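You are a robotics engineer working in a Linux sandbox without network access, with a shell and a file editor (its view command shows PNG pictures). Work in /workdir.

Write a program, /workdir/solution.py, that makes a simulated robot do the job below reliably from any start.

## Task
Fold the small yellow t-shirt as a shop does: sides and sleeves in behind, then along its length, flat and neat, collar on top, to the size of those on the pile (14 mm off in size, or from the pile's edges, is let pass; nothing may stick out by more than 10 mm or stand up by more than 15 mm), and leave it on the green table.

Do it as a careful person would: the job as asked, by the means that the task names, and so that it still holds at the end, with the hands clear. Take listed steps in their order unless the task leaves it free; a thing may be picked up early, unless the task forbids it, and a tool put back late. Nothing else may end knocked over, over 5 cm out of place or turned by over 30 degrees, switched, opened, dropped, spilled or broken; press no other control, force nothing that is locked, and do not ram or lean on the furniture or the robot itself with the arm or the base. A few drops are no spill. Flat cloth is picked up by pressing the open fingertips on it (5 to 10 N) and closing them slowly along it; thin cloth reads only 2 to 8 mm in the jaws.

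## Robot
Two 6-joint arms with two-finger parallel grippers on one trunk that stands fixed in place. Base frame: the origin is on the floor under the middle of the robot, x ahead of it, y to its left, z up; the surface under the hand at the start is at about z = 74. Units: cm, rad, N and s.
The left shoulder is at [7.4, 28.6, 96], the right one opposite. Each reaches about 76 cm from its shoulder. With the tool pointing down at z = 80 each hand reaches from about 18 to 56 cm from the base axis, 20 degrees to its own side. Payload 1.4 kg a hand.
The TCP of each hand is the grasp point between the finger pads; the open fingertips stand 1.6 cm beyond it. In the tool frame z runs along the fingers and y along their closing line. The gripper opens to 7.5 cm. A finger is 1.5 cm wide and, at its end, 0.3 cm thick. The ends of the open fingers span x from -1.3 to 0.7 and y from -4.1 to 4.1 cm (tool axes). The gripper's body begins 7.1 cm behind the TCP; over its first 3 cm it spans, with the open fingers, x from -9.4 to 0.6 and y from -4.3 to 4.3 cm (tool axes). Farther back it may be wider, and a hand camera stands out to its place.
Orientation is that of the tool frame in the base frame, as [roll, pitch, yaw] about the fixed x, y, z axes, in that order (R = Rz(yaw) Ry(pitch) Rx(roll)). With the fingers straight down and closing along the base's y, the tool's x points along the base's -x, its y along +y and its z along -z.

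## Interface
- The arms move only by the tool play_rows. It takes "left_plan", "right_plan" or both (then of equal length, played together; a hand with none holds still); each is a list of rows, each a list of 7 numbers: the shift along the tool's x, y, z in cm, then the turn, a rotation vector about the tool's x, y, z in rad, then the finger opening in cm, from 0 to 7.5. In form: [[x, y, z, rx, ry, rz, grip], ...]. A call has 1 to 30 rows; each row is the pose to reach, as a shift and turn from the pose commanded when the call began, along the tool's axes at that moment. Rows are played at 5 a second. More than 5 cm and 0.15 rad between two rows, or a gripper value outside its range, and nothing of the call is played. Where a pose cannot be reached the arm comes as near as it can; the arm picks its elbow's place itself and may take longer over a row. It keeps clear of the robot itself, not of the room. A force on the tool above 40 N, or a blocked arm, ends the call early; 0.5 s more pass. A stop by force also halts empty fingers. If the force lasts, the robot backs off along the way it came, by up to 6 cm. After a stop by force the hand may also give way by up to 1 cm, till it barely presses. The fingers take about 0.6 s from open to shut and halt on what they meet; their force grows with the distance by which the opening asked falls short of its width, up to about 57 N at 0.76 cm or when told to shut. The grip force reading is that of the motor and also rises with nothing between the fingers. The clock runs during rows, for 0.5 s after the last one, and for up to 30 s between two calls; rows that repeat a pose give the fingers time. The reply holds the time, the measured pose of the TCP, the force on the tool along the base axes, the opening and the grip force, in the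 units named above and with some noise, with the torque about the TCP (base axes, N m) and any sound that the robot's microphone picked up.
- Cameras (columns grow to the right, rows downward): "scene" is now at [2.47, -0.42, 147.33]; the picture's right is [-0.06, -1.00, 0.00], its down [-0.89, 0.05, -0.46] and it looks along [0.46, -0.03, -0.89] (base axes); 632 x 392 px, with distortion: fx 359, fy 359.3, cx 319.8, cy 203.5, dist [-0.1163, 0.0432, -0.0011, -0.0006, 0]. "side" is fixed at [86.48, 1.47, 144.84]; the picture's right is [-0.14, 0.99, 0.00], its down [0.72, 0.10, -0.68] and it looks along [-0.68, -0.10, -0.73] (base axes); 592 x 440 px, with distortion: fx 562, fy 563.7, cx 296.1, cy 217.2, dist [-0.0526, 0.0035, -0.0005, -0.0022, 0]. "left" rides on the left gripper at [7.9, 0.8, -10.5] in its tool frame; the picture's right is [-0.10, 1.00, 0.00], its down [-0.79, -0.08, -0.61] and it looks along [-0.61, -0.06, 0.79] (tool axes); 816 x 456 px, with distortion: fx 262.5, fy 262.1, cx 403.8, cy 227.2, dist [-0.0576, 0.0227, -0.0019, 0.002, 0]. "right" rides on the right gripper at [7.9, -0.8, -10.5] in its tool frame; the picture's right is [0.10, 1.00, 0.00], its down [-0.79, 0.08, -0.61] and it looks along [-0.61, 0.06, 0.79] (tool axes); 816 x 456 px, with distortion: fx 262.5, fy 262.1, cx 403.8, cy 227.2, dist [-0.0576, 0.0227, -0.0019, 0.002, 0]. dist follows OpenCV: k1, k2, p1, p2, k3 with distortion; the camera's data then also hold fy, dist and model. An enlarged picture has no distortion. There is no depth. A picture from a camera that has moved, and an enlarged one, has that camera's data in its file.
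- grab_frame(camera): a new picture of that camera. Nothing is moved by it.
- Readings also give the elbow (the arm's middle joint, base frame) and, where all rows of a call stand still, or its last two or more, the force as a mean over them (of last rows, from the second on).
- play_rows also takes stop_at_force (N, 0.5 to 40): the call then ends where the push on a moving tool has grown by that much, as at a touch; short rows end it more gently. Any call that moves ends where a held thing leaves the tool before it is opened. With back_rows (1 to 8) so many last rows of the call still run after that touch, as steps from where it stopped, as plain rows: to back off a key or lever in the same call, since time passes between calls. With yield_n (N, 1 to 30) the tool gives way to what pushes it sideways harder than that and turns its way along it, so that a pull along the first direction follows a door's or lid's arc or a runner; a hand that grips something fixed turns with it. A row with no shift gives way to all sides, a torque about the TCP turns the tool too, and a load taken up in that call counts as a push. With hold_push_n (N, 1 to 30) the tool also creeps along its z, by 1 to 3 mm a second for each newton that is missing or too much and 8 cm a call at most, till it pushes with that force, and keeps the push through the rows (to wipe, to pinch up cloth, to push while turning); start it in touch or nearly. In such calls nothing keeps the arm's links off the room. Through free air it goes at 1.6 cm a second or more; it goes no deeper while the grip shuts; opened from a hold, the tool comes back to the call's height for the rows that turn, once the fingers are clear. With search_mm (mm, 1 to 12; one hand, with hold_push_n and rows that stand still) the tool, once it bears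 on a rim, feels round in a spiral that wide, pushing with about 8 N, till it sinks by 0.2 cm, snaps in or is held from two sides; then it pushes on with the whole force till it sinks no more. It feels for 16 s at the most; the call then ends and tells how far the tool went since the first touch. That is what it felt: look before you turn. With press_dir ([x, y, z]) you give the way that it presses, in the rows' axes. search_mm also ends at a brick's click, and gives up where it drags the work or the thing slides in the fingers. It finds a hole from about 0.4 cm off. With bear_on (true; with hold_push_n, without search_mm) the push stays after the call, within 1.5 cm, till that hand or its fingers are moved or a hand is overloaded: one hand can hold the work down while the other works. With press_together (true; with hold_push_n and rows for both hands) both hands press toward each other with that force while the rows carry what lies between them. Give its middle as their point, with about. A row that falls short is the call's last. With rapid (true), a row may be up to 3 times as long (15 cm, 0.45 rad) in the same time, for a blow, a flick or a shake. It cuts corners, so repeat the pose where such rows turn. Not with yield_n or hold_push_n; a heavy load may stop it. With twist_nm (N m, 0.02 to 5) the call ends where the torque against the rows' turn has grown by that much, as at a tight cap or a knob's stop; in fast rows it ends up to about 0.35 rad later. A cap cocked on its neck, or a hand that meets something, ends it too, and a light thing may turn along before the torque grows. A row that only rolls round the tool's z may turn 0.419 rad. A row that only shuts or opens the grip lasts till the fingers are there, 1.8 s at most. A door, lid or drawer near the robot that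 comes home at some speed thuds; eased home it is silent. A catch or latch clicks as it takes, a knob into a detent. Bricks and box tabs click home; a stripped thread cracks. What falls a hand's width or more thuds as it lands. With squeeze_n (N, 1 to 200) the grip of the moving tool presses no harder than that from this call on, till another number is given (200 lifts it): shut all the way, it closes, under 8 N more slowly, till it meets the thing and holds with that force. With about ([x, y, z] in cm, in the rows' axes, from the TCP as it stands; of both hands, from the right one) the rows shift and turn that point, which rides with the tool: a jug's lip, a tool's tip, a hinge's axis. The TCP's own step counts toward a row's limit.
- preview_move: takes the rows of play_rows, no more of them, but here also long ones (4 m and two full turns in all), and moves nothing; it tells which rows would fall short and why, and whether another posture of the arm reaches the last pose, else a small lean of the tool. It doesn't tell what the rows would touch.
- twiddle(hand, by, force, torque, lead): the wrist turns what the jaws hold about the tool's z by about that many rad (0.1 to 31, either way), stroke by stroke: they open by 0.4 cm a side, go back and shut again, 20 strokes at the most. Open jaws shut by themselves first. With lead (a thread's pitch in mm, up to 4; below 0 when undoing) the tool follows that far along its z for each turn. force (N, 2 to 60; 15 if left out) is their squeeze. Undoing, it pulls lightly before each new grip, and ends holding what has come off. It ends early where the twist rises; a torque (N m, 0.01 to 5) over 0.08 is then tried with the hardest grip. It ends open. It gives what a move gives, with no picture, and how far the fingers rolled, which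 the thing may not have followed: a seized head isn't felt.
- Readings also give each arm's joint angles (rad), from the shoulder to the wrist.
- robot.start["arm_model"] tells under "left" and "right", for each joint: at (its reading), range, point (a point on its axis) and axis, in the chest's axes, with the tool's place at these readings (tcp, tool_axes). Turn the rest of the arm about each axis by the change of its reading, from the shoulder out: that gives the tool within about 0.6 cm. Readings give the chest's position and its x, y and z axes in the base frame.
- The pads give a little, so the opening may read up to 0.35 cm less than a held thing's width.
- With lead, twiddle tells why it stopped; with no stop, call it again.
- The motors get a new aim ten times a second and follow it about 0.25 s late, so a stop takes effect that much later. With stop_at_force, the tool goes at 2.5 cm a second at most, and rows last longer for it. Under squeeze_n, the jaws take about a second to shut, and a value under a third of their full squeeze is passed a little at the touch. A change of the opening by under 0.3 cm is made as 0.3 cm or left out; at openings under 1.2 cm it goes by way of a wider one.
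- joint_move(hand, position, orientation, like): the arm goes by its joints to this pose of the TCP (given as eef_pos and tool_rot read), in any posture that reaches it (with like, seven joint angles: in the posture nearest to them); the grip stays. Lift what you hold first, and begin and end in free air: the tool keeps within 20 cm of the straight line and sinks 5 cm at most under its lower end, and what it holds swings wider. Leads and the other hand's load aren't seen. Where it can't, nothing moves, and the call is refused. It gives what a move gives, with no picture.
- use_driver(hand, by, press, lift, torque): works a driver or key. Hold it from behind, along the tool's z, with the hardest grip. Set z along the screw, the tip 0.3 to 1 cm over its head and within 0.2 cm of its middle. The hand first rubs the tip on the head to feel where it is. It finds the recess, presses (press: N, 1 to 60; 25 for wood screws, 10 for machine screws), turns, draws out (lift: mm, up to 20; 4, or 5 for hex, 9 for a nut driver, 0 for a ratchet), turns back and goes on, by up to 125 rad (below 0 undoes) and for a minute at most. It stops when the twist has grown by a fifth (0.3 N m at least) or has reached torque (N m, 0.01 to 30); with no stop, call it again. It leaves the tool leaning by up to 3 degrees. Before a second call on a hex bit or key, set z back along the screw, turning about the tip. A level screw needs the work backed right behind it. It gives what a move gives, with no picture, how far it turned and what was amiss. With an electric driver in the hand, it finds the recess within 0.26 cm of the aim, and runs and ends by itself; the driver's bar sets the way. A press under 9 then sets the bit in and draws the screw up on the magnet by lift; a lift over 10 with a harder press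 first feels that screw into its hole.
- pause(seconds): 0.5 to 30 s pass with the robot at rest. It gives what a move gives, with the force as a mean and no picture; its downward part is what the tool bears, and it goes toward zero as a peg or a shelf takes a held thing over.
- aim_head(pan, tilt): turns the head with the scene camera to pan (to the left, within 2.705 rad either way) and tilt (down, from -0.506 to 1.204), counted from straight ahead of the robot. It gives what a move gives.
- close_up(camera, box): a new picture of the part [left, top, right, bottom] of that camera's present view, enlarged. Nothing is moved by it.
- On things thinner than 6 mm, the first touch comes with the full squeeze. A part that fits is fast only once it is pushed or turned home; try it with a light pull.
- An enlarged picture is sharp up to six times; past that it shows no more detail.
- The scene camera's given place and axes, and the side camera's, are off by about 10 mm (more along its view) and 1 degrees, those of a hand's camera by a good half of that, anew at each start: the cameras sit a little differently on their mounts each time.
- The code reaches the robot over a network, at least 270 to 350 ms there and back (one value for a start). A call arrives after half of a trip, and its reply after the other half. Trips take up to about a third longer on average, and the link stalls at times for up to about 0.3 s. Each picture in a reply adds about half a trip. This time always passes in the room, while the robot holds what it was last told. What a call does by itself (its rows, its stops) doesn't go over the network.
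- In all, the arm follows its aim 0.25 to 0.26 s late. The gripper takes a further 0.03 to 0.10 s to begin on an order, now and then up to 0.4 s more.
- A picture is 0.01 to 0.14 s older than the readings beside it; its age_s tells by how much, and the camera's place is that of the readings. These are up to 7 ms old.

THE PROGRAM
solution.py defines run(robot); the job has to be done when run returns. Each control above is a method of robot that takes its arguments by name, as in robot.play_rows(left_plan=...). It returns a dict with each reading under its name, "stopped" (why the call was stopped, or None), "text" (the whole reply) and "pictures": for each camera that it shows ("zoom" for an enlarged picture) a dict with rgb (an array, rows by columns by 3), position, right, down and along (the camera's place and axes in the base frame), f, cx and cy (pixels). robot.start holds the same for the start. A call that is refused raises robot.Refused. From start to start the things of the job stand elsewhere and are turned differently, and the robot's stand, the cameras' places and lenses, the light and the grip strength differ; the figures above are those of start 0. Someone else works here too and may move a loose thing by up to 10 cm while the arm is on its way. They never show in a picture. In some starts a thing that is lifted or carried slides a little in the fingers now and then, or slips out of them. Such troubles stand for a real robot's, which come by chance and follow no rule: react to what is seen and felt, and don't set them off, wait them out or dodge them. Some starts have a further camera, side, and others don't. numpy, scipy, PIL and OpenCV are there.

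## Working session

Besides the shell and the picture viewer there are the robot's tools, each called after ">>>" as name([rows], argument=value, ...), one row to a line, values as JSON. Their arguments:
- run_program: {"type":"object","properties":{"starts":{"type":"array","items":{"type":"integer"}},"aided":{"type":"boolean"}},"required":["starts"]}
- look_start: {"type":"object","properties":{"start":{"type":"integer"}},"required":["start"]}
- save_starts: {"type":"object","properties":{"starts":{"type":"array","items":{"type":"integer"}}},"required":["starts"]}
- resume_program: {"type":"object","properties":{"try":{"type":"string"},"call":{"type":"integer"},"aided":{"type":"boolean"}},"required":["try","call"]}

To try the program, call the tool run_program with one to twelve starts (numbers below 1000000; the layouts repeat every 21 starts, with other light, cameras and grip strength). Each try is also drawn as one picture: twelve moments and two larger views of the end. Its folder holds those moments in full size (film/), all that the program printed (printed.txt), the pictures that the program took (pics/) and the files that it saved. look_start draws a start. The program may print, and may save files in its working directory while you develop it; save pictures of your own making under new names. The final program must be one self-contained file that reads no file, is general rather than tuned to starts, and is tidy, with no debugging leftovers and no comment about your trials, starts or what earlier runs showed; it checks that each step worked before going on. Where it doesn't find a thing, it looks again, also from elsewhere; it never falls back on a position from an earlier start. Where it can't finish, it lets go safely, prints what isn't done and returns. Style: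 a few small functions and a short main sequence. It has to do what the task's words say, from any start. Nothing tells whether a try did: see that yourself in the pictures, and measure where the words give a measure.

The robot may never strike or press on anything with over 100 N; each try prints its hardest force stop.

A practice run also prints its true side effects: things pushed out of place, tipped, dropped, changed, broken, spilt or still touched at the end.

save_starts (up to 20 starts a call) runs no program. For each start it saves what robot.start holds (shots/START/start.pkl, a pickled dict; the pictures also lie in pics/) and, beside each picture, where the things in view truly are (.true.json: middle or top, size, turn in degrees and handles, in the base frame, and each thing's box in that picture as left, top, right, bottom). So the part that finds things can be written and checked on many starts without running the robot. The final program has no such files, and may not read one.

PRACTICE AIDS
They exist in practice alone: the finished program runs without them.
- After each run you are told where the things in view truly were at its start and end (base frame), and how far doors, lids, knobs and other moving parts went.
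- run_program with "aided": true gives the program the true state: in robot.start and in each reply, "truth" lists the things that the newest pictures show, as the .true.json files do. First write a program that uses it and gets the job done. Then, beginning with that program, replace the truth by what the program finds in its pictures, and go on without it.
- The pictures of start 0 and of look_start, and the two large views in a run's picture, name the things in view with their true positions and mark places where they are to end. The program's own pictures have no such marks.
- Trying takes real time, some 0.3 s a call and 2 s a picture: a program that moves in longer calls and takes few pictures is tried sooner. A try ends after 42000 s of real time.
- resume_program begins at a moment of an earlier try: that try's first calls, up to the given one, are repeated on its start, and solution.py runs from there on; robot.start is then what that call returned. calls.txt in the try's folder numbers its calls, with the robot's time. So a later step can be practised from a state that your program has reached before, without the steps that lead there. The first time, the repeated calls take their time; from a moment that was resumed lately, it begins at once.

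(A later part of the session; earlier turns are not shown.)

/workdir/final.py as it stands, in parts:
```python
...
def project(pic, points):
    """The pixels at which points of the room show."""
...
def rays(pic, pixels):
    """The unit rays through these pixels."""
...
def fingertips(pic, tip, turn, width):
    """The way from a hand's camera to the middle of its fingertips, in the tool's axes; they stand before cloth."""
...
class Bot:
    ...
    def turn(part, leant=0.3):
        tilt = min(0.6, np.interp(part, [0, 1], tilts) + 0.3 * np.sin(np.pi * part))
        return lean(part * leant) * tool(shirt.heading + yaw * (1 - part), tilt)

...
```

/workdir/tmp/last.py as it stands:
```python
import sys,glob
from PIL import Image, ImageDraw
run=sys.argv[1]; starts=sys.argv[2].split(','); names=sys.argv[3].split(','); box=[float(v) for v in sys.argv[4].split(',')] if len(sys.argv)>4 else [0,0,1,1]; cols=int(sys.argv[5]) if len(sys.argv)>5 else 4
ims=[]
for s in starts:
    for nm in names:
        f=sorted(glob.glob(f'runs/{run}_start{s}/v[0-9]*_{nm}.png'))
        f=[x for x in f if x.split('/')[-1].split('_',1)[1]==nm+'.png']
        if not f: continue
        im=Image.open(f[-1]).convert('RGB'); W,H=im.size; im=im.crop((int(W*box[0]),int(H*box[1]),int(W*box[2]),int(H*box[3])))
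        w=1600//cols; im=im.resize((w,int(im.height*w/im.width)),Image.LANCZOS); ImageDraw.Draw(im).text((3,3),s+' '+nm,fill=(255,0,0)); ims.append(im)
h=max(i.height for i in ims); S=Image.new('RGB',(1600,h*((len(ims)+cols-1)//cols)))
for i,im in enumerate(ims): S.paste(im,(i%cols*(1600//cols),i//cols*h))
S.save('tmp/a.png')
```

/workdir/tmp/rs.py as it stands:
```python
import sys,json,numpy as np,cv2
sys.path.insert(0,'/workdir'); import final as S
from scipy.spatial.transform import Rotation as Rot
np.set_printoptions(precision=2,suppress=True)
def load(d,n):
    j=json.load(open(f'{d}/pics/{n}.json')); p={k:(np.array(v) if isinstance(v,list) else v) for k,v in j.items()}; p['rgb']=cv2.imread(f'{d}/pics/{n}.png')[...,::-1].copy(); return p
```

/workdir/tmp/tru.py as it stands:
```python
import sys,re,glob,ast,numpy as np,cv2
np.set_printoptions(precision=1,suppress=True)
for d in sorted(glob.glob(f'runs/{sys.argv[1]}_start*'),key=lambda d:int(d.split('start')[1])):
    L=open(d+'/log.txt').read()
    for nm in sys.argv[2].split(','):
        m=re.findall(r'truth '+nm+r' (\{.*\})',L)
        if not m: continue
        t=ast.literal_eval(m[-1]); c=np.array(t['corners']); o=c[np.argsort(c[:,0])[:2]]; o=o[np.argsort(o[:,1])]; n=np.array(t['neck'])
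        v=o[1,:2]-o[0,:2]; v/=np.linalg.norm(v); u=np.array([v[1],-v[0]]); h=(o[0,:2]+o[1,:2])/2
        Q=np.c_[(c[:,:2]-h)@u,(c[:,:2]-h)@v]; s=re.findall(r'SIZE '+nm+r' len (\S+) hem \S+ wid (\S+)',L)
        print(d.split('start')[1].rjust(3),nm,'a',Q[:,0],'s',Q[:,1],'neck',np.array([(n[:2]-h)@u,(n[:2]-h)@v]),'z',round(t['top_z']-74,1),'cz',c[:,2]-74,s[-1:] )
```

```bash
cd /workdir; for d in runs/026_start*; do echo -n "${d#runs/} "; grep -E "truth E " $d/log.txt | sed -E "s/.*'top_z': ([0-9.]+).*/\1/" | awk '{printf "%.1f | ", $1-74}'; grep PATTED $d/log.txt | awk '{printf "%s ", $3}'; grep "SIZE" $d/log.txt | awk '{printf "| %s %sx%s %s ", $2,$4,$8,$10}'; echo; done; awk '/AT S1/{p=1} p' runs/026_start1058/log.txt | grep -v "park\|truth" | cut -c1-150 | head -75
```

```text
026_start1050 3.6 | 3.5 3.5 3.5 3.5 3.4 3.1 3.1 3.1 3.1 3.1 3.1 3.1 3.1 | E 17.1x16.7 0.968 | P 17.2x17.4 0.941 
026_start1052 3.2 | 3.0 3.1 3.0 3.1 2.9 2.8 2.8 2.8 3.0 3.0 3.0 3.0 2.6 | E 17.6x16.2 0.966 | P 17.7x16.7 0.938 
026_start1054 3.4 | 3.4 3.4 3.4 3.4 3.4 3.1 3.0 2.9 3.0 3.0 3.1 3.1 2.8 | E 17.1x16.2 0.975 | P 17.1x16.7 0.965 
026_start1055 3.4 | 3.3 3.3 3.3 3.3 3.3 3.1 3.0 3.0 3.0 3.0 3.0 3.0 3.0 | E 17.1x16.0 0.955 | P 17.4x16.1 0.943 
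026_start1058 
026_start1059 3.9 | 3.8 3.7 3.6 3.4 3.1 2.9 2.9 2.9 2.9 2.9 2.8 2.8 2.8 | E 17.4x15.7 0.973 | P 17.2x16.2 0.966 
026_start1062 4.6 | 4.5 4.5 4.3 4.3 4.1 4.0 3.8 3.6 3.4 3.4 3.1 3.0 3.1 | E 17.4x16.2 0.959 | P 16.9x17.5 0.947 
026_start1065 3.9 | 3.5 3.5 3.4 3.6 3.4 3.3 3.3 3.3 3.2 3.3 3.3 3.2 3.4 | E 17.3x15.8 0.964 | P 17.2x16.5 0.938 
026_start1067 4.1 | 3.6 3.6 3.4 3.4 3.4 3.4 3.4 3.4 3.3 3.4 3.1 3.1 3.2 | E 17.4x17.0 0.949 | P 17.4x17.1 0.944 
026_start1068 3.5 | 3.4 3.2 3.2 3.2 3.1 2.9 3.0 3.2 3.2 3.2 3.2 3.1 3.0 | E 17.5x15.6 0.969 | P 17.6x16.1 0.949 
026_start1069 3.9 | 3.1 3.2 3.1 3.2 3.3 2.9 2.9 2.9 2.9 2.8 2.8 2.8 2.9 | E 17.5x16.6 0.978 | P 17.4x16.9 0.965 
026_start1089 3.9 | 3.5 3.5 3.5 3.5 3.4 3.4 3.4 3.4 3.2 3.1 3.2 3.2 3.2 | E 17.2x16.1 0.955 | P 17.3x16.1 0.949 
   AT S1 [28.14 -0.72  0.09] pile -51.3
   prof [7.4 7.4 7.  6.9 7.  7.3 7.4 7.4]
   prof [7.4 7.3 6.9 6.5 5.9 5.1 4.1 0. ]
[151s/2286] fold_length l tip [41.05 10.65 85.42] F [0.5, -1.1, 0.4] w 4.87
[151s/2286] fold_length r tip [ 40.79 -11.7   84.92] F [-1.9, -0.2, 0.0] w 4.76
   sight left  at [41.73 10.78 86.06] off [ 1.4  -1.54  0.76] turn [ 2.1 -2.5  3.9] q 0.83 n 658
   sight right  at [39.97 -6.97 86.07] off [ 2.67  2.48 -1.68] turn [-3.3  1.6  2.6] q 0.75 n 627
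[160s/2319] press l tip [48.53  6.75 78.71] F [-1.4, 0.1, 0.9] w 4.87
[160s/2319] press r tip [62.26 -4.15 79.11] F [2.3, 0.5, 0.4] w 4.76
   sight left  at [48.63  7.11 78.67] off [ 1.49 -1.18  0.72] turn [ 2.  -2.2  4.4] q 0.98 n 298
   sight right  at [63.42 -5.44 78.75] off [ 3.83  1.19 -2.03] turn [-3.9  1.   1.4] q 0.93 n 291
[167s/2356] touch l tip [48.19  7.04 76.01] F [-0.8, 0.1, 1.3] w 4.87
[167s/2356] touch r tip [61.7  -5.5  75.07] F [1.9, 0.7, -0.6] w 4.76
[168s/2461] touch l tip [48.87  6.53 74.29] F [-1.4, 0.3, 4.7] w 4.87
[168s/2461] touch r tip [61.33 -5.15 73.54] F [0.1, 0.2, 0.8] w 4.76
[170s/2529] touch r tip [60.9  -5.53 72.53] F [1.3, 0.6, 0.2] w 4.76
[171s/2595] touch r tip [60.89 -5.58 72.46] F [-2.5, -1.2, 7.6] w 4.73
   MISS [-0.68  0.36 -0.  ] [1.3 1.  0. ]
[173s/2732] pinch l tip [47.9   3.96 74.31] F [0.6, 0.4, 5.5] w 0.25
[173s/2732] pinch r tip [60.02 -4.67 72.5 ] F [2.2, -1.8, 2.8] w 0.0
[174s/2814] pinch l tip [47.35  4.31 75.57] F [0.1, 0.0, -1.7] w 0.25
[174s/2814] pinch r tip [59.87 -4.74 74.89] F [-1.3, 0.3, 0.0] w 0.0
   TRY 0 ['left']
[176s/2898] press r tip [62.3  -4.06 78.93] F [1.9, 0.9, 1.1] w 5.57
   sight right  at [62.57 -3.87 78.3 ] off [ 4.1   1.38 -2.66] turn [-4.3  2.8 -1.9] q 0.87 n 334
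[180s/3075] touch r tip [61.45 -4.95 74.72] F [1.2, 0.9, 0.1] w 5.57
[181s/3139] touch r tip [61.87 -5.09 74.24] F [0.2, 0.1, 0.3] w 5.57
[183s/3204] touch r tip [61.37 -5.76 73.01] F [0.5, 0.0, 1.2] w 5.57
[184s/3266] touch r tip [61.1 -6.2 72.1] F [1.3, 0.1, -0.2] w 5.57
   MISS [1.18 1.82 0.  ]
[186s/3389] pinch r tip [59.04 -4.64 71.87] F [1.7, -2.3, 4.3] w 0.0
[187s/3457] pinch r tip [58.55 -4.83 73.17] F [-0.8, 0.9, 0.6] w 0.0
   TRY 1 ['left']
[189s/3541] press r tip [62.36 -3.97 78.74] F [-0.8, -0.6, 0.6] w 6.16
   sight right  at [62.19 -3.74 78.97] off [ 3.92  1.6  -2.43] turn [-3.4  2.1 -2.7] q 0.89 n 339
[193s/3753] touch r tip [61.8  -4.32 76.34] F [1.1, 0.4, 0.2] w 6.16
[195s/3847] touch r tip [61.44 -5.1  72.75] F [0.7, -0.2, -0.1] w 6.16
[196s/3907] touch r tip [61.31 -5.47 72.18] F [-2.0, -0.9, 5.1] w 6.16
   MISS [0.98 1.35 0.  ]
[198s/3992] pinch r tip [59.69 -4.06 72.06] F [3.2, -1.1, 2.8] w 0.0
[200s/4040] pinch r tip [59.83 -3.81 75.1 ] F [-0.3, 0.2, 0.1] w 0.0
   TRY 2 ['left']
UPSET the fingers caught no cloth
[202s/4090] let_go l tip [47.64  4.14 83.77] F [0.9, 0.4, -0.9] w 3.05
[202s/4090] let_go r tip [59.51 -3.97 81.47] F [3.0, 1.2, -0.8] w 3.0
LOOK 2 0.5 [29.09  1.1  -0.13]
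   AT S2 [29.09  1.1  -0.13] pile -51.3
   prof [7.6 7.3 6.9 6.3 5.7 4.9 4.1 0. ]
   prof [7.5 7.4 7.1 7.  6.4 6.9 7.6 7.8]
[214s/4124] fold_length l tip [40.79 11.42 85.05] F [-0.9, 0.4, 1.2] w 4.84
[214s/4124] fold_length r tip [ 40.6  -10.96  84.85] F [-0.7, -1.5, 0.4] w 4.79
   sight left  at [41.15 11.35 85.48] off [ 1.85 -1.26  1.14] turn [ 3.  -1.2  3.3] q 0.82 n 647
   sight right  at [39.4  -9.67 85.84] off [ 2.72  2.89 -1.45] turn [-2.9  0.6  2.3] q 0.71 n 543
[223s/4147] press l tip [63.07  3.67 79.43] F [1.4, -0.4, 0.9] w 4.84
[223s/4147] press r tip [48.17 -6.83 78.6 ] F [0.2, -0.6, 0.5] w 4.79
   sight left  at [62.75  3.55 78.76] off [ 1.54 -1.38  0.48] turn [ 3.7 -2.8  1.7] q 0.92 n 472
   sight right  at [48.24 -8.21 77.61] off [ 2.8   1.52 -2.44] turn [-4.6  0.5  1.5] q 1.0 n 264
[229s/4178] touch l tip [62.2   4.68 75.52] F [-3.1, 0.8, 0.7] w 4.84
[229s/4178] touch r tip [48.44 -7.65 75.98] F [1.1, 0.2, 0.9] w 4.79
[231s/4277] touch l tip [62.58  4.44 74.2 ] F [0.7, 0.3, 5.0] w 4.84
[231s/4277] touch r tip [47.42 -7.72 72.83] F [0.0, 0.6, 0.1] w 4.79
[232s/4375] touch r tip [47.09 -8.03 72.08] F [-2.6, -1.1, 8.4] w 4.79
[233s/4467] touch l tip [62.73  4.39 74.07] F [0.0, 0.2, 7.5] w 4.87
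   MISS [ 0.04 -0.19 -0.  ] [1.05 0.79 0.  ]
[236s/4600] pinch l tip [61.61  3.32 74.15] F [2.6, 0.5, 5.5] w 0.17
[236s/4600] pinch r tip [46.2  -6.44 72.1 ] F [1.4, -2.2, 1.6] w 0.0
[237s/4673] pinch l tip [61.98  3.27 77.35] F [-1.3, -0.1, 0.2] w 0.17
[237s/4673] pinch r tip [45.75 -6.63 73.82] F [-0.2, 0.2, -0.3] w 0.0
   TRY 0 ['left']
[238s/4762] press r tip [48.47 -6.76 78.81] F [-0.2, -0.6, 1.2] w 5.6
   sight right  at [48.6  -6.94 78.5 ] off [ 2.93  1.33 -2.74] turn [-5.1  0.6  1. ] q 1.0 n 287
[242s/5026] touch r tip [48.24 -7.15 75.87] F [-0.6, 0.1, 1.0] w 5.6
[244s/5130] touch r tip [47.68 -7.59 72.72] F [0.0, -0.2, 1.0] w 5.6
[246s/5195] touch r tip [47.36 -8.02 71.91] F [-3.9, -1.7, 9.0] w 5.57
   MISS [0.9  0.98 0.  ]
```

```bash
cd /workdir && python3 tmp/last.py 026 1058 H0,S0,S0_side,S1,S2,S3,S4,S8 0.1,0.05,0.9,0.85 4
```

```text
(no output)
```

View /workdir/tmp/a.png

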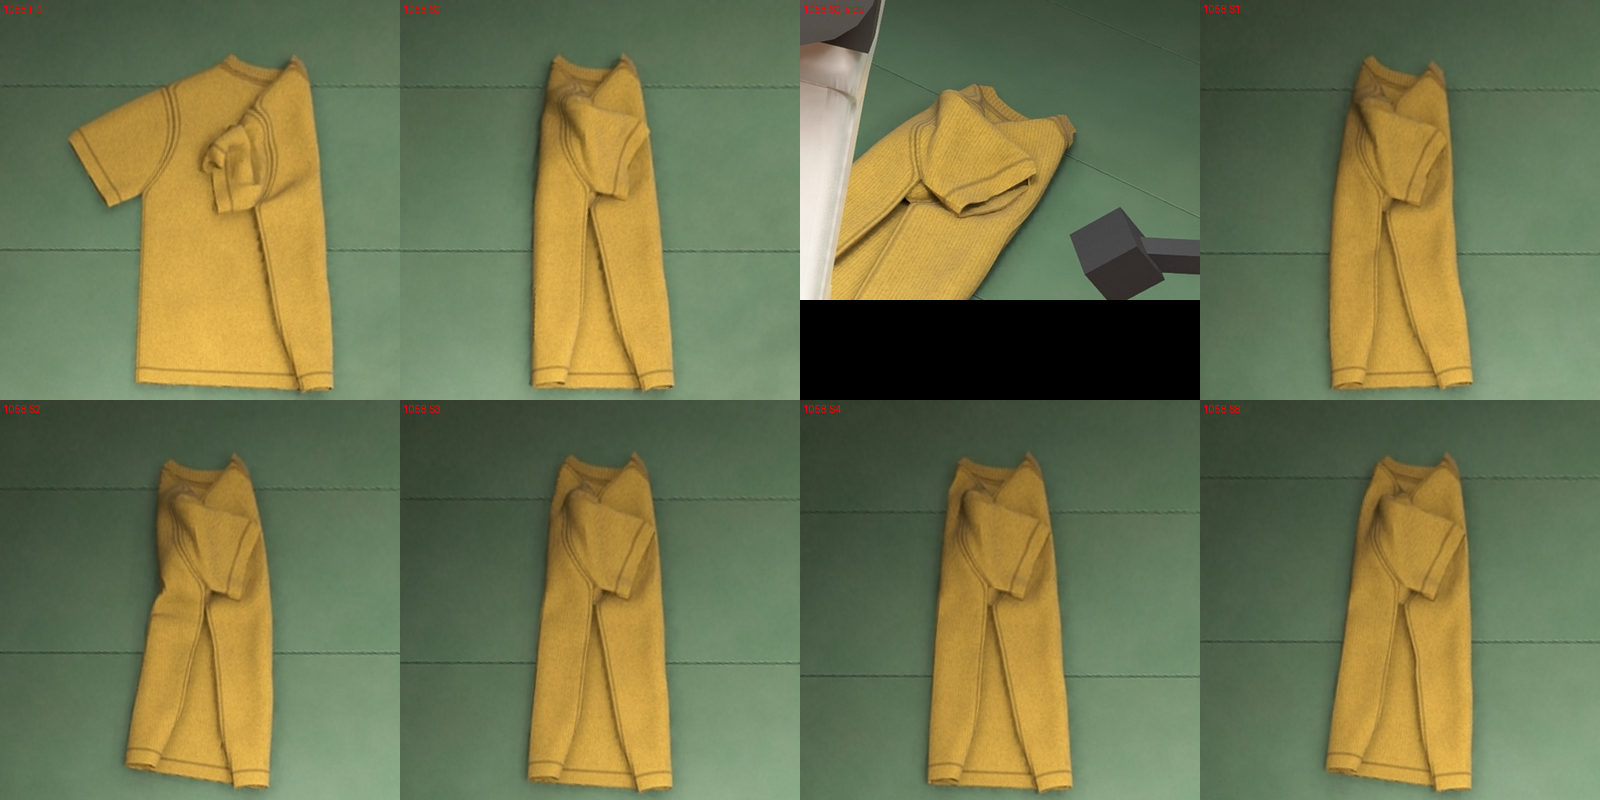

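```bash
cd /workdir && grep -H "tipv" runs/026*/log.txt | awk '{print $1,$3,$4,$5,$6,$7}' | cut -c15- | paste - - ; awk '/AT S0/{exit} 1' runs/026_start1058/log.txt | grep -v "park\|truth\|settle\|track" | cut -c1-150 | head -90
```

```text
1050/log.txt: left [-7.54 -0.38 12.71] 	1050/log.txt: right [-7.51 0.61 11.75] 
1052/log.txt: left [-6.9 -1.12 10.9 ]	1052/log.txt: right [-7.16 0.67 12.24] 
1054/log.txt: left [-7.87 -0.71 12.55] 	1054/log.txt: right [-7.86 1.09 11.84] 
1055/log.txt: left [-6.7 -0.49 11.96] 	1055/log.txt: right [-7.14 0.52 13.04] 
1058/log.txt: left [-6.34 -0.42 11.14] 	1058/log.txt: right [-10.21 0.01 15.73] 
1059/log.txt: left [-7.39 -1.36 12.17] 	1059/log.txt: right [-7.96 1.31 12.59] 
1062/log.txt: left [-6.32 -0.63 11.67] 	1062/log.txt: right [-7.41 1.03 12.04] 
1065/log.txt: left [-7.59 -0.97 12.11] 	1065/log.txt: right [-8.62 0.39 13.14] 
1067/log.txt: left [-8.03 -0.74 12.77] 	1067/log.txt: right [-6.64 0.44 11.25] 
1068/log.txt: left [-7.29 -0.52 12.09] 	1068/log.txt: right [-7.16 1.04 12.63] 
1069/log.txt: left [-7.71 -0.97 11.78] 	1069/log.txt: right [-7.25 0.94 12.05] 
1089/log.txt: left [-7.78 -0.75 12.96] 	1089/log.txt: right [-7.01 0.84 11.86] 
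VAR {'slip': None, 'hand': None}
SURVEY 1.0 [-0.33  0.14  0.58] [0.23 0.27 0.11]
LOOK 0 1.0 [ 30.8  -18.7   -0.16]
   AT F0 [ 30.8  -18.7   -0.16] pile -51.3
[10s/31] meet l tip [37.25 -9.14 85.33] F [0.1, 1.3, 0.1] w 7.5
   tipv left [-6.34 -0.42 11.14]
   sight left  at [ 37.97 -10.81  85.44] off [ 0.72 -1.67  0.11] turn [-1.7 -2.3  3.4] q 0.99 n 760
[18s/56] meet r tip [ 42.52 -20.66  88.27] F [-3.3, -0.8, -0.4] w 7.5
   tipv right [-10.21   0.01  15.73]
   sight right  at [ 45.49 -22.88  85.62] off [ 2.97 -2.22 -2.65] turn [0.6 0.6 1.8] q 0.98 n 724
SLIDE [ 30.8  -18.7   -0.16] to [ 27.14 -20.91  -0.01] by [9 6] tilt 0.1
[22s/70] press r tip [ 40.85 -14.03  78.71] F [0.2, -0.6, 0.0] w 3.7
   sight right  at [ 40.86 -14.41  78.65] off [ 2.98 -2.6  -2.7 ] turn [0.1 1.  2. ] q 0.96 n 1058
[26s/82] touch r tip [ 40.71 -14.38  75.9 ] F [0.7, 0.0, -0.6] w 3.7
[28s/86] touch r tip [ 40.63 -14.3   72.79] F [0.7, -0.1, -0.3] w 3.7
[29s/106] touch r tip [ 40.44 -14.15  71.84] F [0.2, 0.0, 0.5] w 3.7
[30s/159] touch r tip [ 40.41 -14.16  71.52] F [-0.2, -1.1, 6.3] w 3.7
   MISS [ 0.24 -0.09  0.  ]
[32s/240] slide r tip [ 38.73 -14.02  71.6 ] F [2.4, 0.0, 9.1] w 3.7
[34s/295] slide r tip [ 36.55 -14.48  71.65] F [3.4, 1.7, 9.0] w 3.7
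[35s/328] slide r tip [ 36.44 -14.79  78.9 ] F [0.9, 0.5, -1.7] w 3.7
LOOK 0 1.0 [ 27.47 -20.57  -0.01]
   AT F1 [ 27.47 -20.57  -0.01] pile -51.4
   CUFF 26.02 19.55
FOLD -1 [0.1  0.35]
[43s/349] fold_side r tip [ 53.61 -15.84  83.33] F [-2.4, -2.3, -1.7] w 4.0
   sight right  at [ 54.48 -16.1   83.91] off [ 3.86 -2.85 -2.12] turn [-0.7  1.2  2.1] q 1.0 n 744
[48s/364] press r tip [ 53.47 -42.44  78.76] F [0.5, 0.1, -0.5] w 4.0
   sight right  at [ 52.83 -41.46  78.37] off [ 3.21 -1.87 -2.51] turn [1.6 0.9 1.7] q 0.99 n 554
[52s/375] touch r tip [ 53.01 -42.04  75.85] F [-2.1, 1.1, 0.9] w 4.0
[53s/380] touch r tip [ 53.71 -42.25  73.03] F [-0.5, 0.1, -0.6] w 4.0
[55s/391] touch r tip [ 53.58 -42.24  72.08] F [0.3, -0.5, 0.3] w 4.0
[56s/421] touch r tip [ 53.59 -42.24  71.63] F [-1.8, 0.8, 5.2] w 4.03
   sight right TOUCH at [ 53.05 -42.97  73.94] off [ 2.68 -2.6  -0.2 ] turn [-3.7  1.5  3.7] q 0.84 n 268
   MISS [0.25 0.62 0.  ]
[59s/537] pinch r tip [ 53.75 -40.74  71.68] F [0.8, -1.8, 7.2] w 0.2
[60s/587] pinch r tip [ 53.24 -40.66  73.33] F [-0.5, 0.1, -0.3] w 0.2
   TRY 0 ['right']
   PICK 25.77 20.17
[62s/653] fold_side r tip [ 51.96 -30.07  83.3 ] F [1.9, 0.1, -0.5] w 0.2
[64s/720] fold_side r tip [ 51.61 -20.39  80.74] F [-1.9, -1.3, 0.0] w 0.2
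[66s/758] fold_side r tip [ 53.76 -19.32  78.78] F [-2.3, -1.1, 0.6] w 0.17
   prof [7.3 7.1 6.7 6.3 6.  5.6 5.  4.4]
   HELD 0.31 2.83 z 4.8 line 7.32 5.57
[70s/939] fold_side r tip [ 53.47 -16.57  83.21] F [-1.1, -0.1, 0.1] w 2.02
LOOK 1 0.67 [ 27.61 -21.15  -0.03]
   AT H0 [ 27.57 -21.21  -0.03] pile -51.3
   prof [7.3 7.1 6.7 6.2 5.8 5.4 4.9 4.2]
   CUFF 25.47 19.4
FOLD 1 [0.4 0.1]
[78s/965] fold_side r tip [ 53.02 -26.94  83.27] F [-2.7, -0.5, -0.2] w 3.81
   sight right  at [ 52.6  -25.81  82.96] off [ 3.43 -1.73 -2.43] turn [0.7 0.8 1.3] q 0.96 n 557
[83s/980] press r tip [53.48 -0.49 78.92] F [2.1, 1.5, 0.3] w 3.81
   sight right  at [54.21 -0.98 78.83] off [ 4.16 -2.22 -2.52] turn [0.8 0.3 4.6] q 0.79 n 664
[87s/993] touch r tip [53.24 -1.03 75.91] F [0.4, 0.9, -0.1] w 3.81
[89s/1006] touch r tip [52.77 -0.75 72.96] F [-0.3, 1.3, 0.1] w 3.81
[91s/1053] touch r tip [52.42 -1.   72.07] F [-1.7, -2.6, 2.9] w 4.09
[92s/1100] touch r tip [52.43 -0.95 72.02] F [-1.2, -2.2, 10.7] w 4.09
   sight right TOUCH at [50.45 -0.37 73.94] off [ 2.17 -1.63 -0.61] turn [2.1 3.  1.7] q 0.87 n 286
   MISS [ 2.98 -0.3   0.  ]
[94s/1174] press r tip [52.   -1.47 74.1 ] F [1.3, 0.5, -1.7] w 4.12
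[96s/1179] touch r tip [55.43 -0.24 77.97] F [-3.4, -1.7, -0.5] w 4.12
[98s/1211] touch r tip [54.27 -1.41 72.22] F [1.4, 1.8, 1.4] w 4.12
[100s/1253] touch r tip [54.2  -1.28 72.15] F [0.7, 1.1, 5.9] w 4.12
   sight right TOUCH at [52.83 -0.87 73.93] off [ 2.79 -1.81 -0.75] turn [3.7 2.1 1.2] q 0.85 n 341
   MISS [0.6 0.2 0. ]
[102s/1368] pinch r tip [54.86 -3.18 72.22] F [-0.2, 2.5, 3.7] w 0.14
[104s/1417] pinch r tip [54.85 -3.06 74.93] F [-1.5, -1.0, 0.6] w 0.14
   TRY 0 ['right']
   PICK 24.88 19.18
[106s/1514] fold_side r tip [ 51.54 -12.88  82.92] F [2.9, 2.0, -0.3] w 0.14
[108s/1635] fold_side r tip [ 50.78 -22.09  81.03] F [-1.2, -0.1, -0.7] w 0.14
[110s/1688] fold_side r tip [ 52.76 -23.15  79.26] F [-1.9, -0.5, 0.1] w 0.14
   prof [9.4 9.  8.5 8.2 7.7 7.3 6.8 6.4]
   HELD 0.2 2.55 z 5.3 line 9.44 7.28
   prof [8.3 8.1 7.7 7.4 7.3 7.  6.7 6.4]
   HELD 1.36 2.16 z 5.1 line 8.31 7.04
   prof [7.5 7.4 7.3 7.2 7.1 6.9 6.7 6.4]
   HELD 1.8 1.95 z 5.1 line 7.49 6.93
[117s/1897] fold_side r tip [ 53.96 -26.    84.27] F [-1.1, 1.0, -0.5] w 1.96
LOOK 2 0.56 [ 27.75 -21.    -0.02]
```

```bash
cd /workdir && cat > tmp/ft.py <<'EOF'
import sys,glob,os
sys.path.insert(0,'/workdir/tmp')
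from rs import *
def pose(p,hand):
    sg=1 if hand=='right' else -1
    cam=np.c_[[0.10*sg,1,0],[-0.79,0.08*sg,-0.61],[-0.61,0.06*sg,0.79]]; U,_,V=np.linalg.svd(np.c_[p['right'],p['down'],p['along']]@np.linalg.inv(cam)); R=Rot.from_matrix(U@V)
    return p['position']+R.apply([-7.4,0.8*sg,12.1]),R
def firsts(d):
    for hand in('left','right'):
        f=[x for x in sorted(glob.glob(f'{d}/pics/*_{hand}.png')) if '000_' not in x]
        if f: yield hand,load(d,os.path.basename(f[0])[:-4])
if __name__=='__main__':
    ims=[]
    for s in sys.argv[1:]:
        for hand,p in firsts('runs/'+s):
            tip,R=pose(p,hand); print(s,hand,S.fingertips(p,tip,R,7.5))
            im=p['rgb'].copy()
            for sd in(-1,1):
                u,v=S.project(p,tip+R.apply([0,sd*3.95,0])).astype(int); cv2.rectangle(im,(u-30,v-28),(u+30,v+32),(255,0,0),1)
            ims.append(im[100:400,170:650])
    while len(ims)%3: ims.append(ims[0]*0)
    cv2.imwrite('tmp/a.png',np.vstack([np.hstack(ims[i:i+3]) for i in range(0,len(ims),3)])[...,::-1])
EOF
python3 tmp/ft.py 026_start1058 026_start1065 026_start1052
```

```text
026_start1058 left [-6.3  -0.42 11.16]
026_start1058 right [-10.03   0.1   15.54]
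026_start1065 left [-7.57 -0.97 12.12]
026_start1065 right [-8.6   0.38 13.16]
026_start1052 left [-6.85 -1.1  10.91]
026_start1052 right [-7.12  0.69 12.27]
```

View /workdir/tmp/a.png

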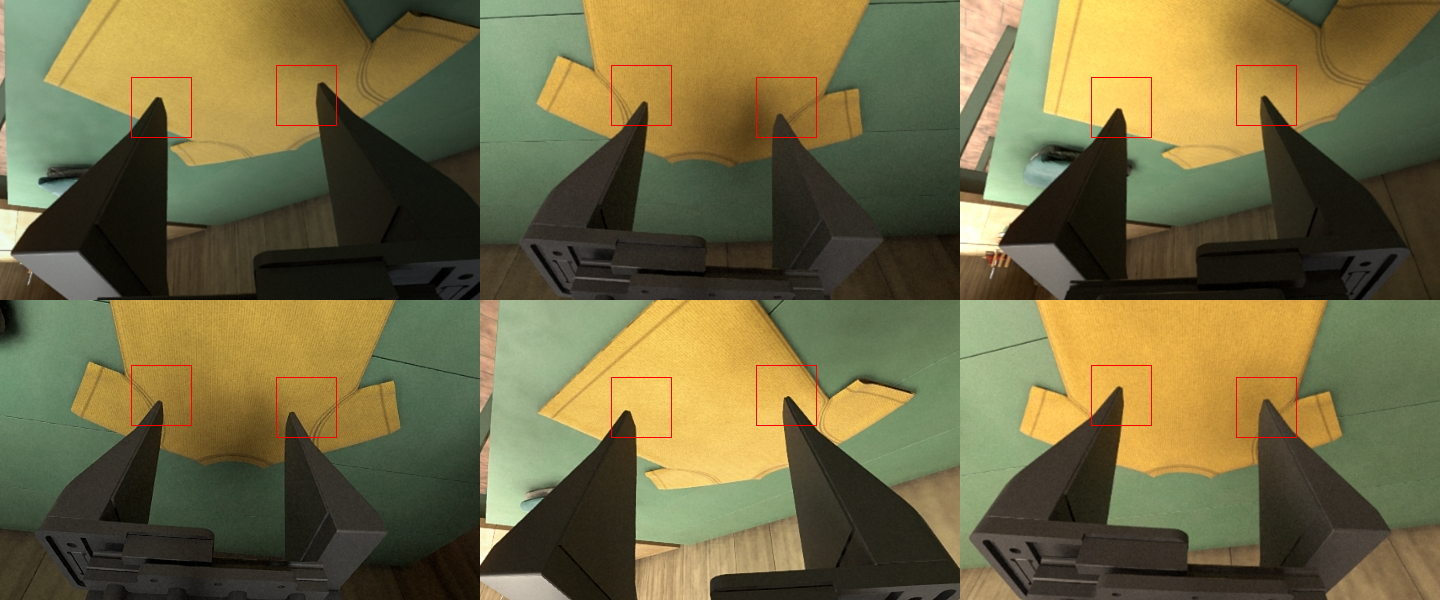

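```bash
cd /workdir && cat > tmp/ft2.py <<'EOF'
import sys,glob,os,re
sys.path.insert(0,'/workdir/tmp')
from ft import *
def new(pic, tip, turn, width, k=25, th=0.68):
    green, pixels = cv2.GaussianBlur(pic['rgb'][..., 1].astype(np.float32), (0, 0), 0.7), []
    narrow = green < th * cv2.morphologyEx(green, cv2.MORPH_CLOSE, np.ones((1, k), np.uint8))
    for side in (-1, 1):
        u, v = S.project(pic, tip + turn.apply([0, side * (width / 2 + 0.2), 0])).astype(int)
        count, labels, stats, _ = cv2.connectedComponentsWithStats(narrow[v - 32:v + 48, u - 36:u + 36].astype(np.uint8))
        if count<2: return None,None
        rows, columns = np.nonzero(labels == 1 + stats[1:, cv2.CC_STAT_AREA].argmax())
        pixels.append([u - 36 + columns[rows <= rows.min() + 2].mean(), v - 32 + rows.min()])
    d = turn.inv().apply(S.rays(pic, pixels))
    d /= np.linalg.norm(d[:, [0, 2]], axis=1, keepdims=True)
    return d.mean(0) * (width + 0.5) / (d[1, 1] - d[0, 1]), pixels
if __name__=='__main__':
  rows=[]; crops=[]
  for d in sorted(glob.glob('runs/0[12]*_start*')):
    if d<'runs/018': continue
    for hand,p in firsts(d):
        tip,R=pose(p,hand); o=S.fingertips(p,tip,R,7.5); n,px=new(p,tip,R,7.5)
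        if n is None: print(d,hand,'none'); continue
        rows.append((np.linalg.norm(n-o),d[5:],hand,o,n,np.linalg.norm(n)))
        c=[]
        for u,v in px:
            w=cv2.resize(p['rgb'][int(v)-16:int(v)+24,int(u)-20:int(u)+20],None,fx=3,fy=3,interpolation=cv2.INTER_NEAREST); cv2.circle(w,(int((u-int(u)+20.5)*3),int(16.5*3)),2,(255,0,0),-1); c.append(w)
        crops.append(np.hstack(c))
  order=np.argsort([-r[0] for r in rows]); print(len(rows))
  for i in order[:18]: print(*rows[i][1:5],round(rows[i][5],1))
  print('diff mean',np.mean([r[4]-r[3] for r in rows if r[0]<1],0),'dist',np.percentile([r[5] for r in rows],[0,2,25,50,75,98,100]))
  cv2.imwrite('tmp/a.png',np.vstack([np.hstack([crops[i] for i in order[j:j+6]]) for j in range(0,18,6)])[...,::-1])
EOF
python3 tmp/ft2.py
```

```text
182
026_start1058 right [-10.03   0.1   15.54] [-8.42  0.78 12.84] 15.4
019_start17 right [-8.62 -0.13 14.65] [-7.2   0.62 11.88] 13.9
018_start10 right [-5.86  1.05 11.08] [-6.47  0.77 12.1 ] 13.7
021_start10 right [-5.98  1.   11.24] [-6.47  0.77 12.11] 13.8
018_start10 left [-6.96 -0.46 10.44] [-7.49 -0.22 11.21] 13.5
019_start10 right [-6.01  0.99 11.3 ] [-6.47  0.77 12.11] 13.8
023_start1039 right [-6.64  1.54 11.91] [-7.1   1.39 12.58] 14.5
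019_start10 left [-7.03 -0.43 10.55] [-7.49 -0.22 11.21] 13.5
021_start10 left [-7.13 -0.38 10.69] [-7.5  -0.22 11.21] 13.5
018_start13 right [-8.08  1.33 13.61] [-8.05  1.34 13.5 ] 15.8
022_start11 left [-7.61 -0.99 12.93] [-7.6  -0.99 13.03] 15.1
023_start11 left [-7.6  -0.99 12.91] [-7.58 -0.99 13.01] 15.1
018_start11 left [-7.59 -0.99 12.91] [-7.58 -0.99 13.01] 15.1
021_start1 left [-7.94  0.09 12.23] [-7.96  0.09 12.3 ] 14.7
019_start11 left [-7.6  -0.99 12.93] [-7.58 -0.99 13.  ] 15.1
021_start11 left [-7.6  -0.99 12.93] [-7.58 -0.99 13.  ] 15.1
019_start17 left [-7.53 -1.05 12.86] [-7.53 -1.07 12.93] 15.0
021_start13 right [-8.01  1.34 13.56] [-8.06  1.34 13.51] 15.8
diff mean [-0.01  0.    0.02] dist [12.74 12.94 13.75 14.15 14.82 15.56 15.79]
```

View /workdir/tmp/a.png

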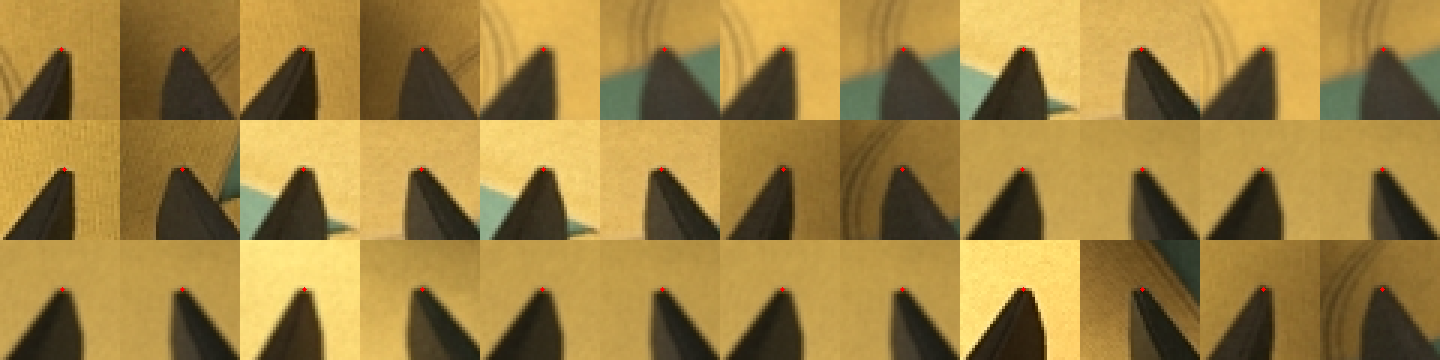

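```bash
cd /workdir && python3 tmp/last.py 026 1050,1052,1062,1065,1067,1069,1055,1089 E,P 0.1,0.1,0.9,0.9 4; python3 tmp/tru.py 026 P
```

```text
1050 P a [ 0.   0.  17.3 15.9] s [ 8.1 -8.1 -7.2  8.2] neck [ 1.6 -1.7] z 3.1 cz [0.3 0.4 1.5 0.7] [('17.2', '17.4')]
1052 P a [-0.  -0.  17.6 16.8] s [ 7.2 -7.2 -7.   8. ] neck [ 2.8 -1.3] z 2.6 cz [0.2 1.2 1.2 1.6] [('17.7', '16.7')]
1054 P a [ 0.  -0.  17.3 16.9] s [ 8.1 -8.1 -7.4  8. ] neck [ 2.1 -1. ] z 2.8 cz [0.5 0.4 1.3 0.8] [('17.1', '16.7')]
1055 P a [ 0.  -0.  17.7 17. ] s [ 7.3 -7.3 -7.1  7.3] neck [ 2.2 -0.8] z 3.0 cz [0.2 0.2 1.4 0.3] [('17.4', '16.1')]
1059 P a [ 0.   0.  16.9 16. ] s [ 7.9 -7.9 -7.7  7.6] neck [ 1.9 -0.3] z 2.8 cz [0.3 1.2 1.7 0.5] [('17.2', '16.2')]
1062 P a [-0.   0.  16.6 16.9] s [ 7.7 -7.7 -7.7  7.7] neck [ 2.  -0.1] z 3.1 cz [1.2 0.5 1.8 0.6] [('16.9', '17.5')]
1065 P a [-0.   0.  16.9 16.5] s [ 7.5 -7.5 -6.8  7.3] neck [ 2.3 -1.4] z 3.4 cz [1.1 0.9 0.4 1. ] [('17.2', '16.5')]
1067 P a [17.  -0.  -0.  15.9] s [ 8.2  8.2 -8.2 -7.2] neck [2.3 1.6] z 3.2 cz [1.3 0.2 1.  0.4] [('17.4', '17.1')]
1068 P a [ 0.  -0.  17.7 16.4] s [ 7.7 -7.7 -6.5  8.7] neck [ 2.5 -0.9] z 3.0 cz [1.2 0.7 1.1 1. ] [('17.6', '16.1')]
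1069 P a [17.1 -0.  -0.  17.3] s [ 7.7  8.  -8.  -7.6] neck [ 2.5 -0.8] z 2.9 cz [1.5 1.2 1.2 1.4] [('17.4', '16.9')]
1089 P a [17.1  0.  -0.  16.8] s [ 7.4  7.1 -7.1 -7.2] neck [2.4 0.4] z 3.2 cz [1.5 0.8 1.4 0.6] [('17.3', '16.1')]
```

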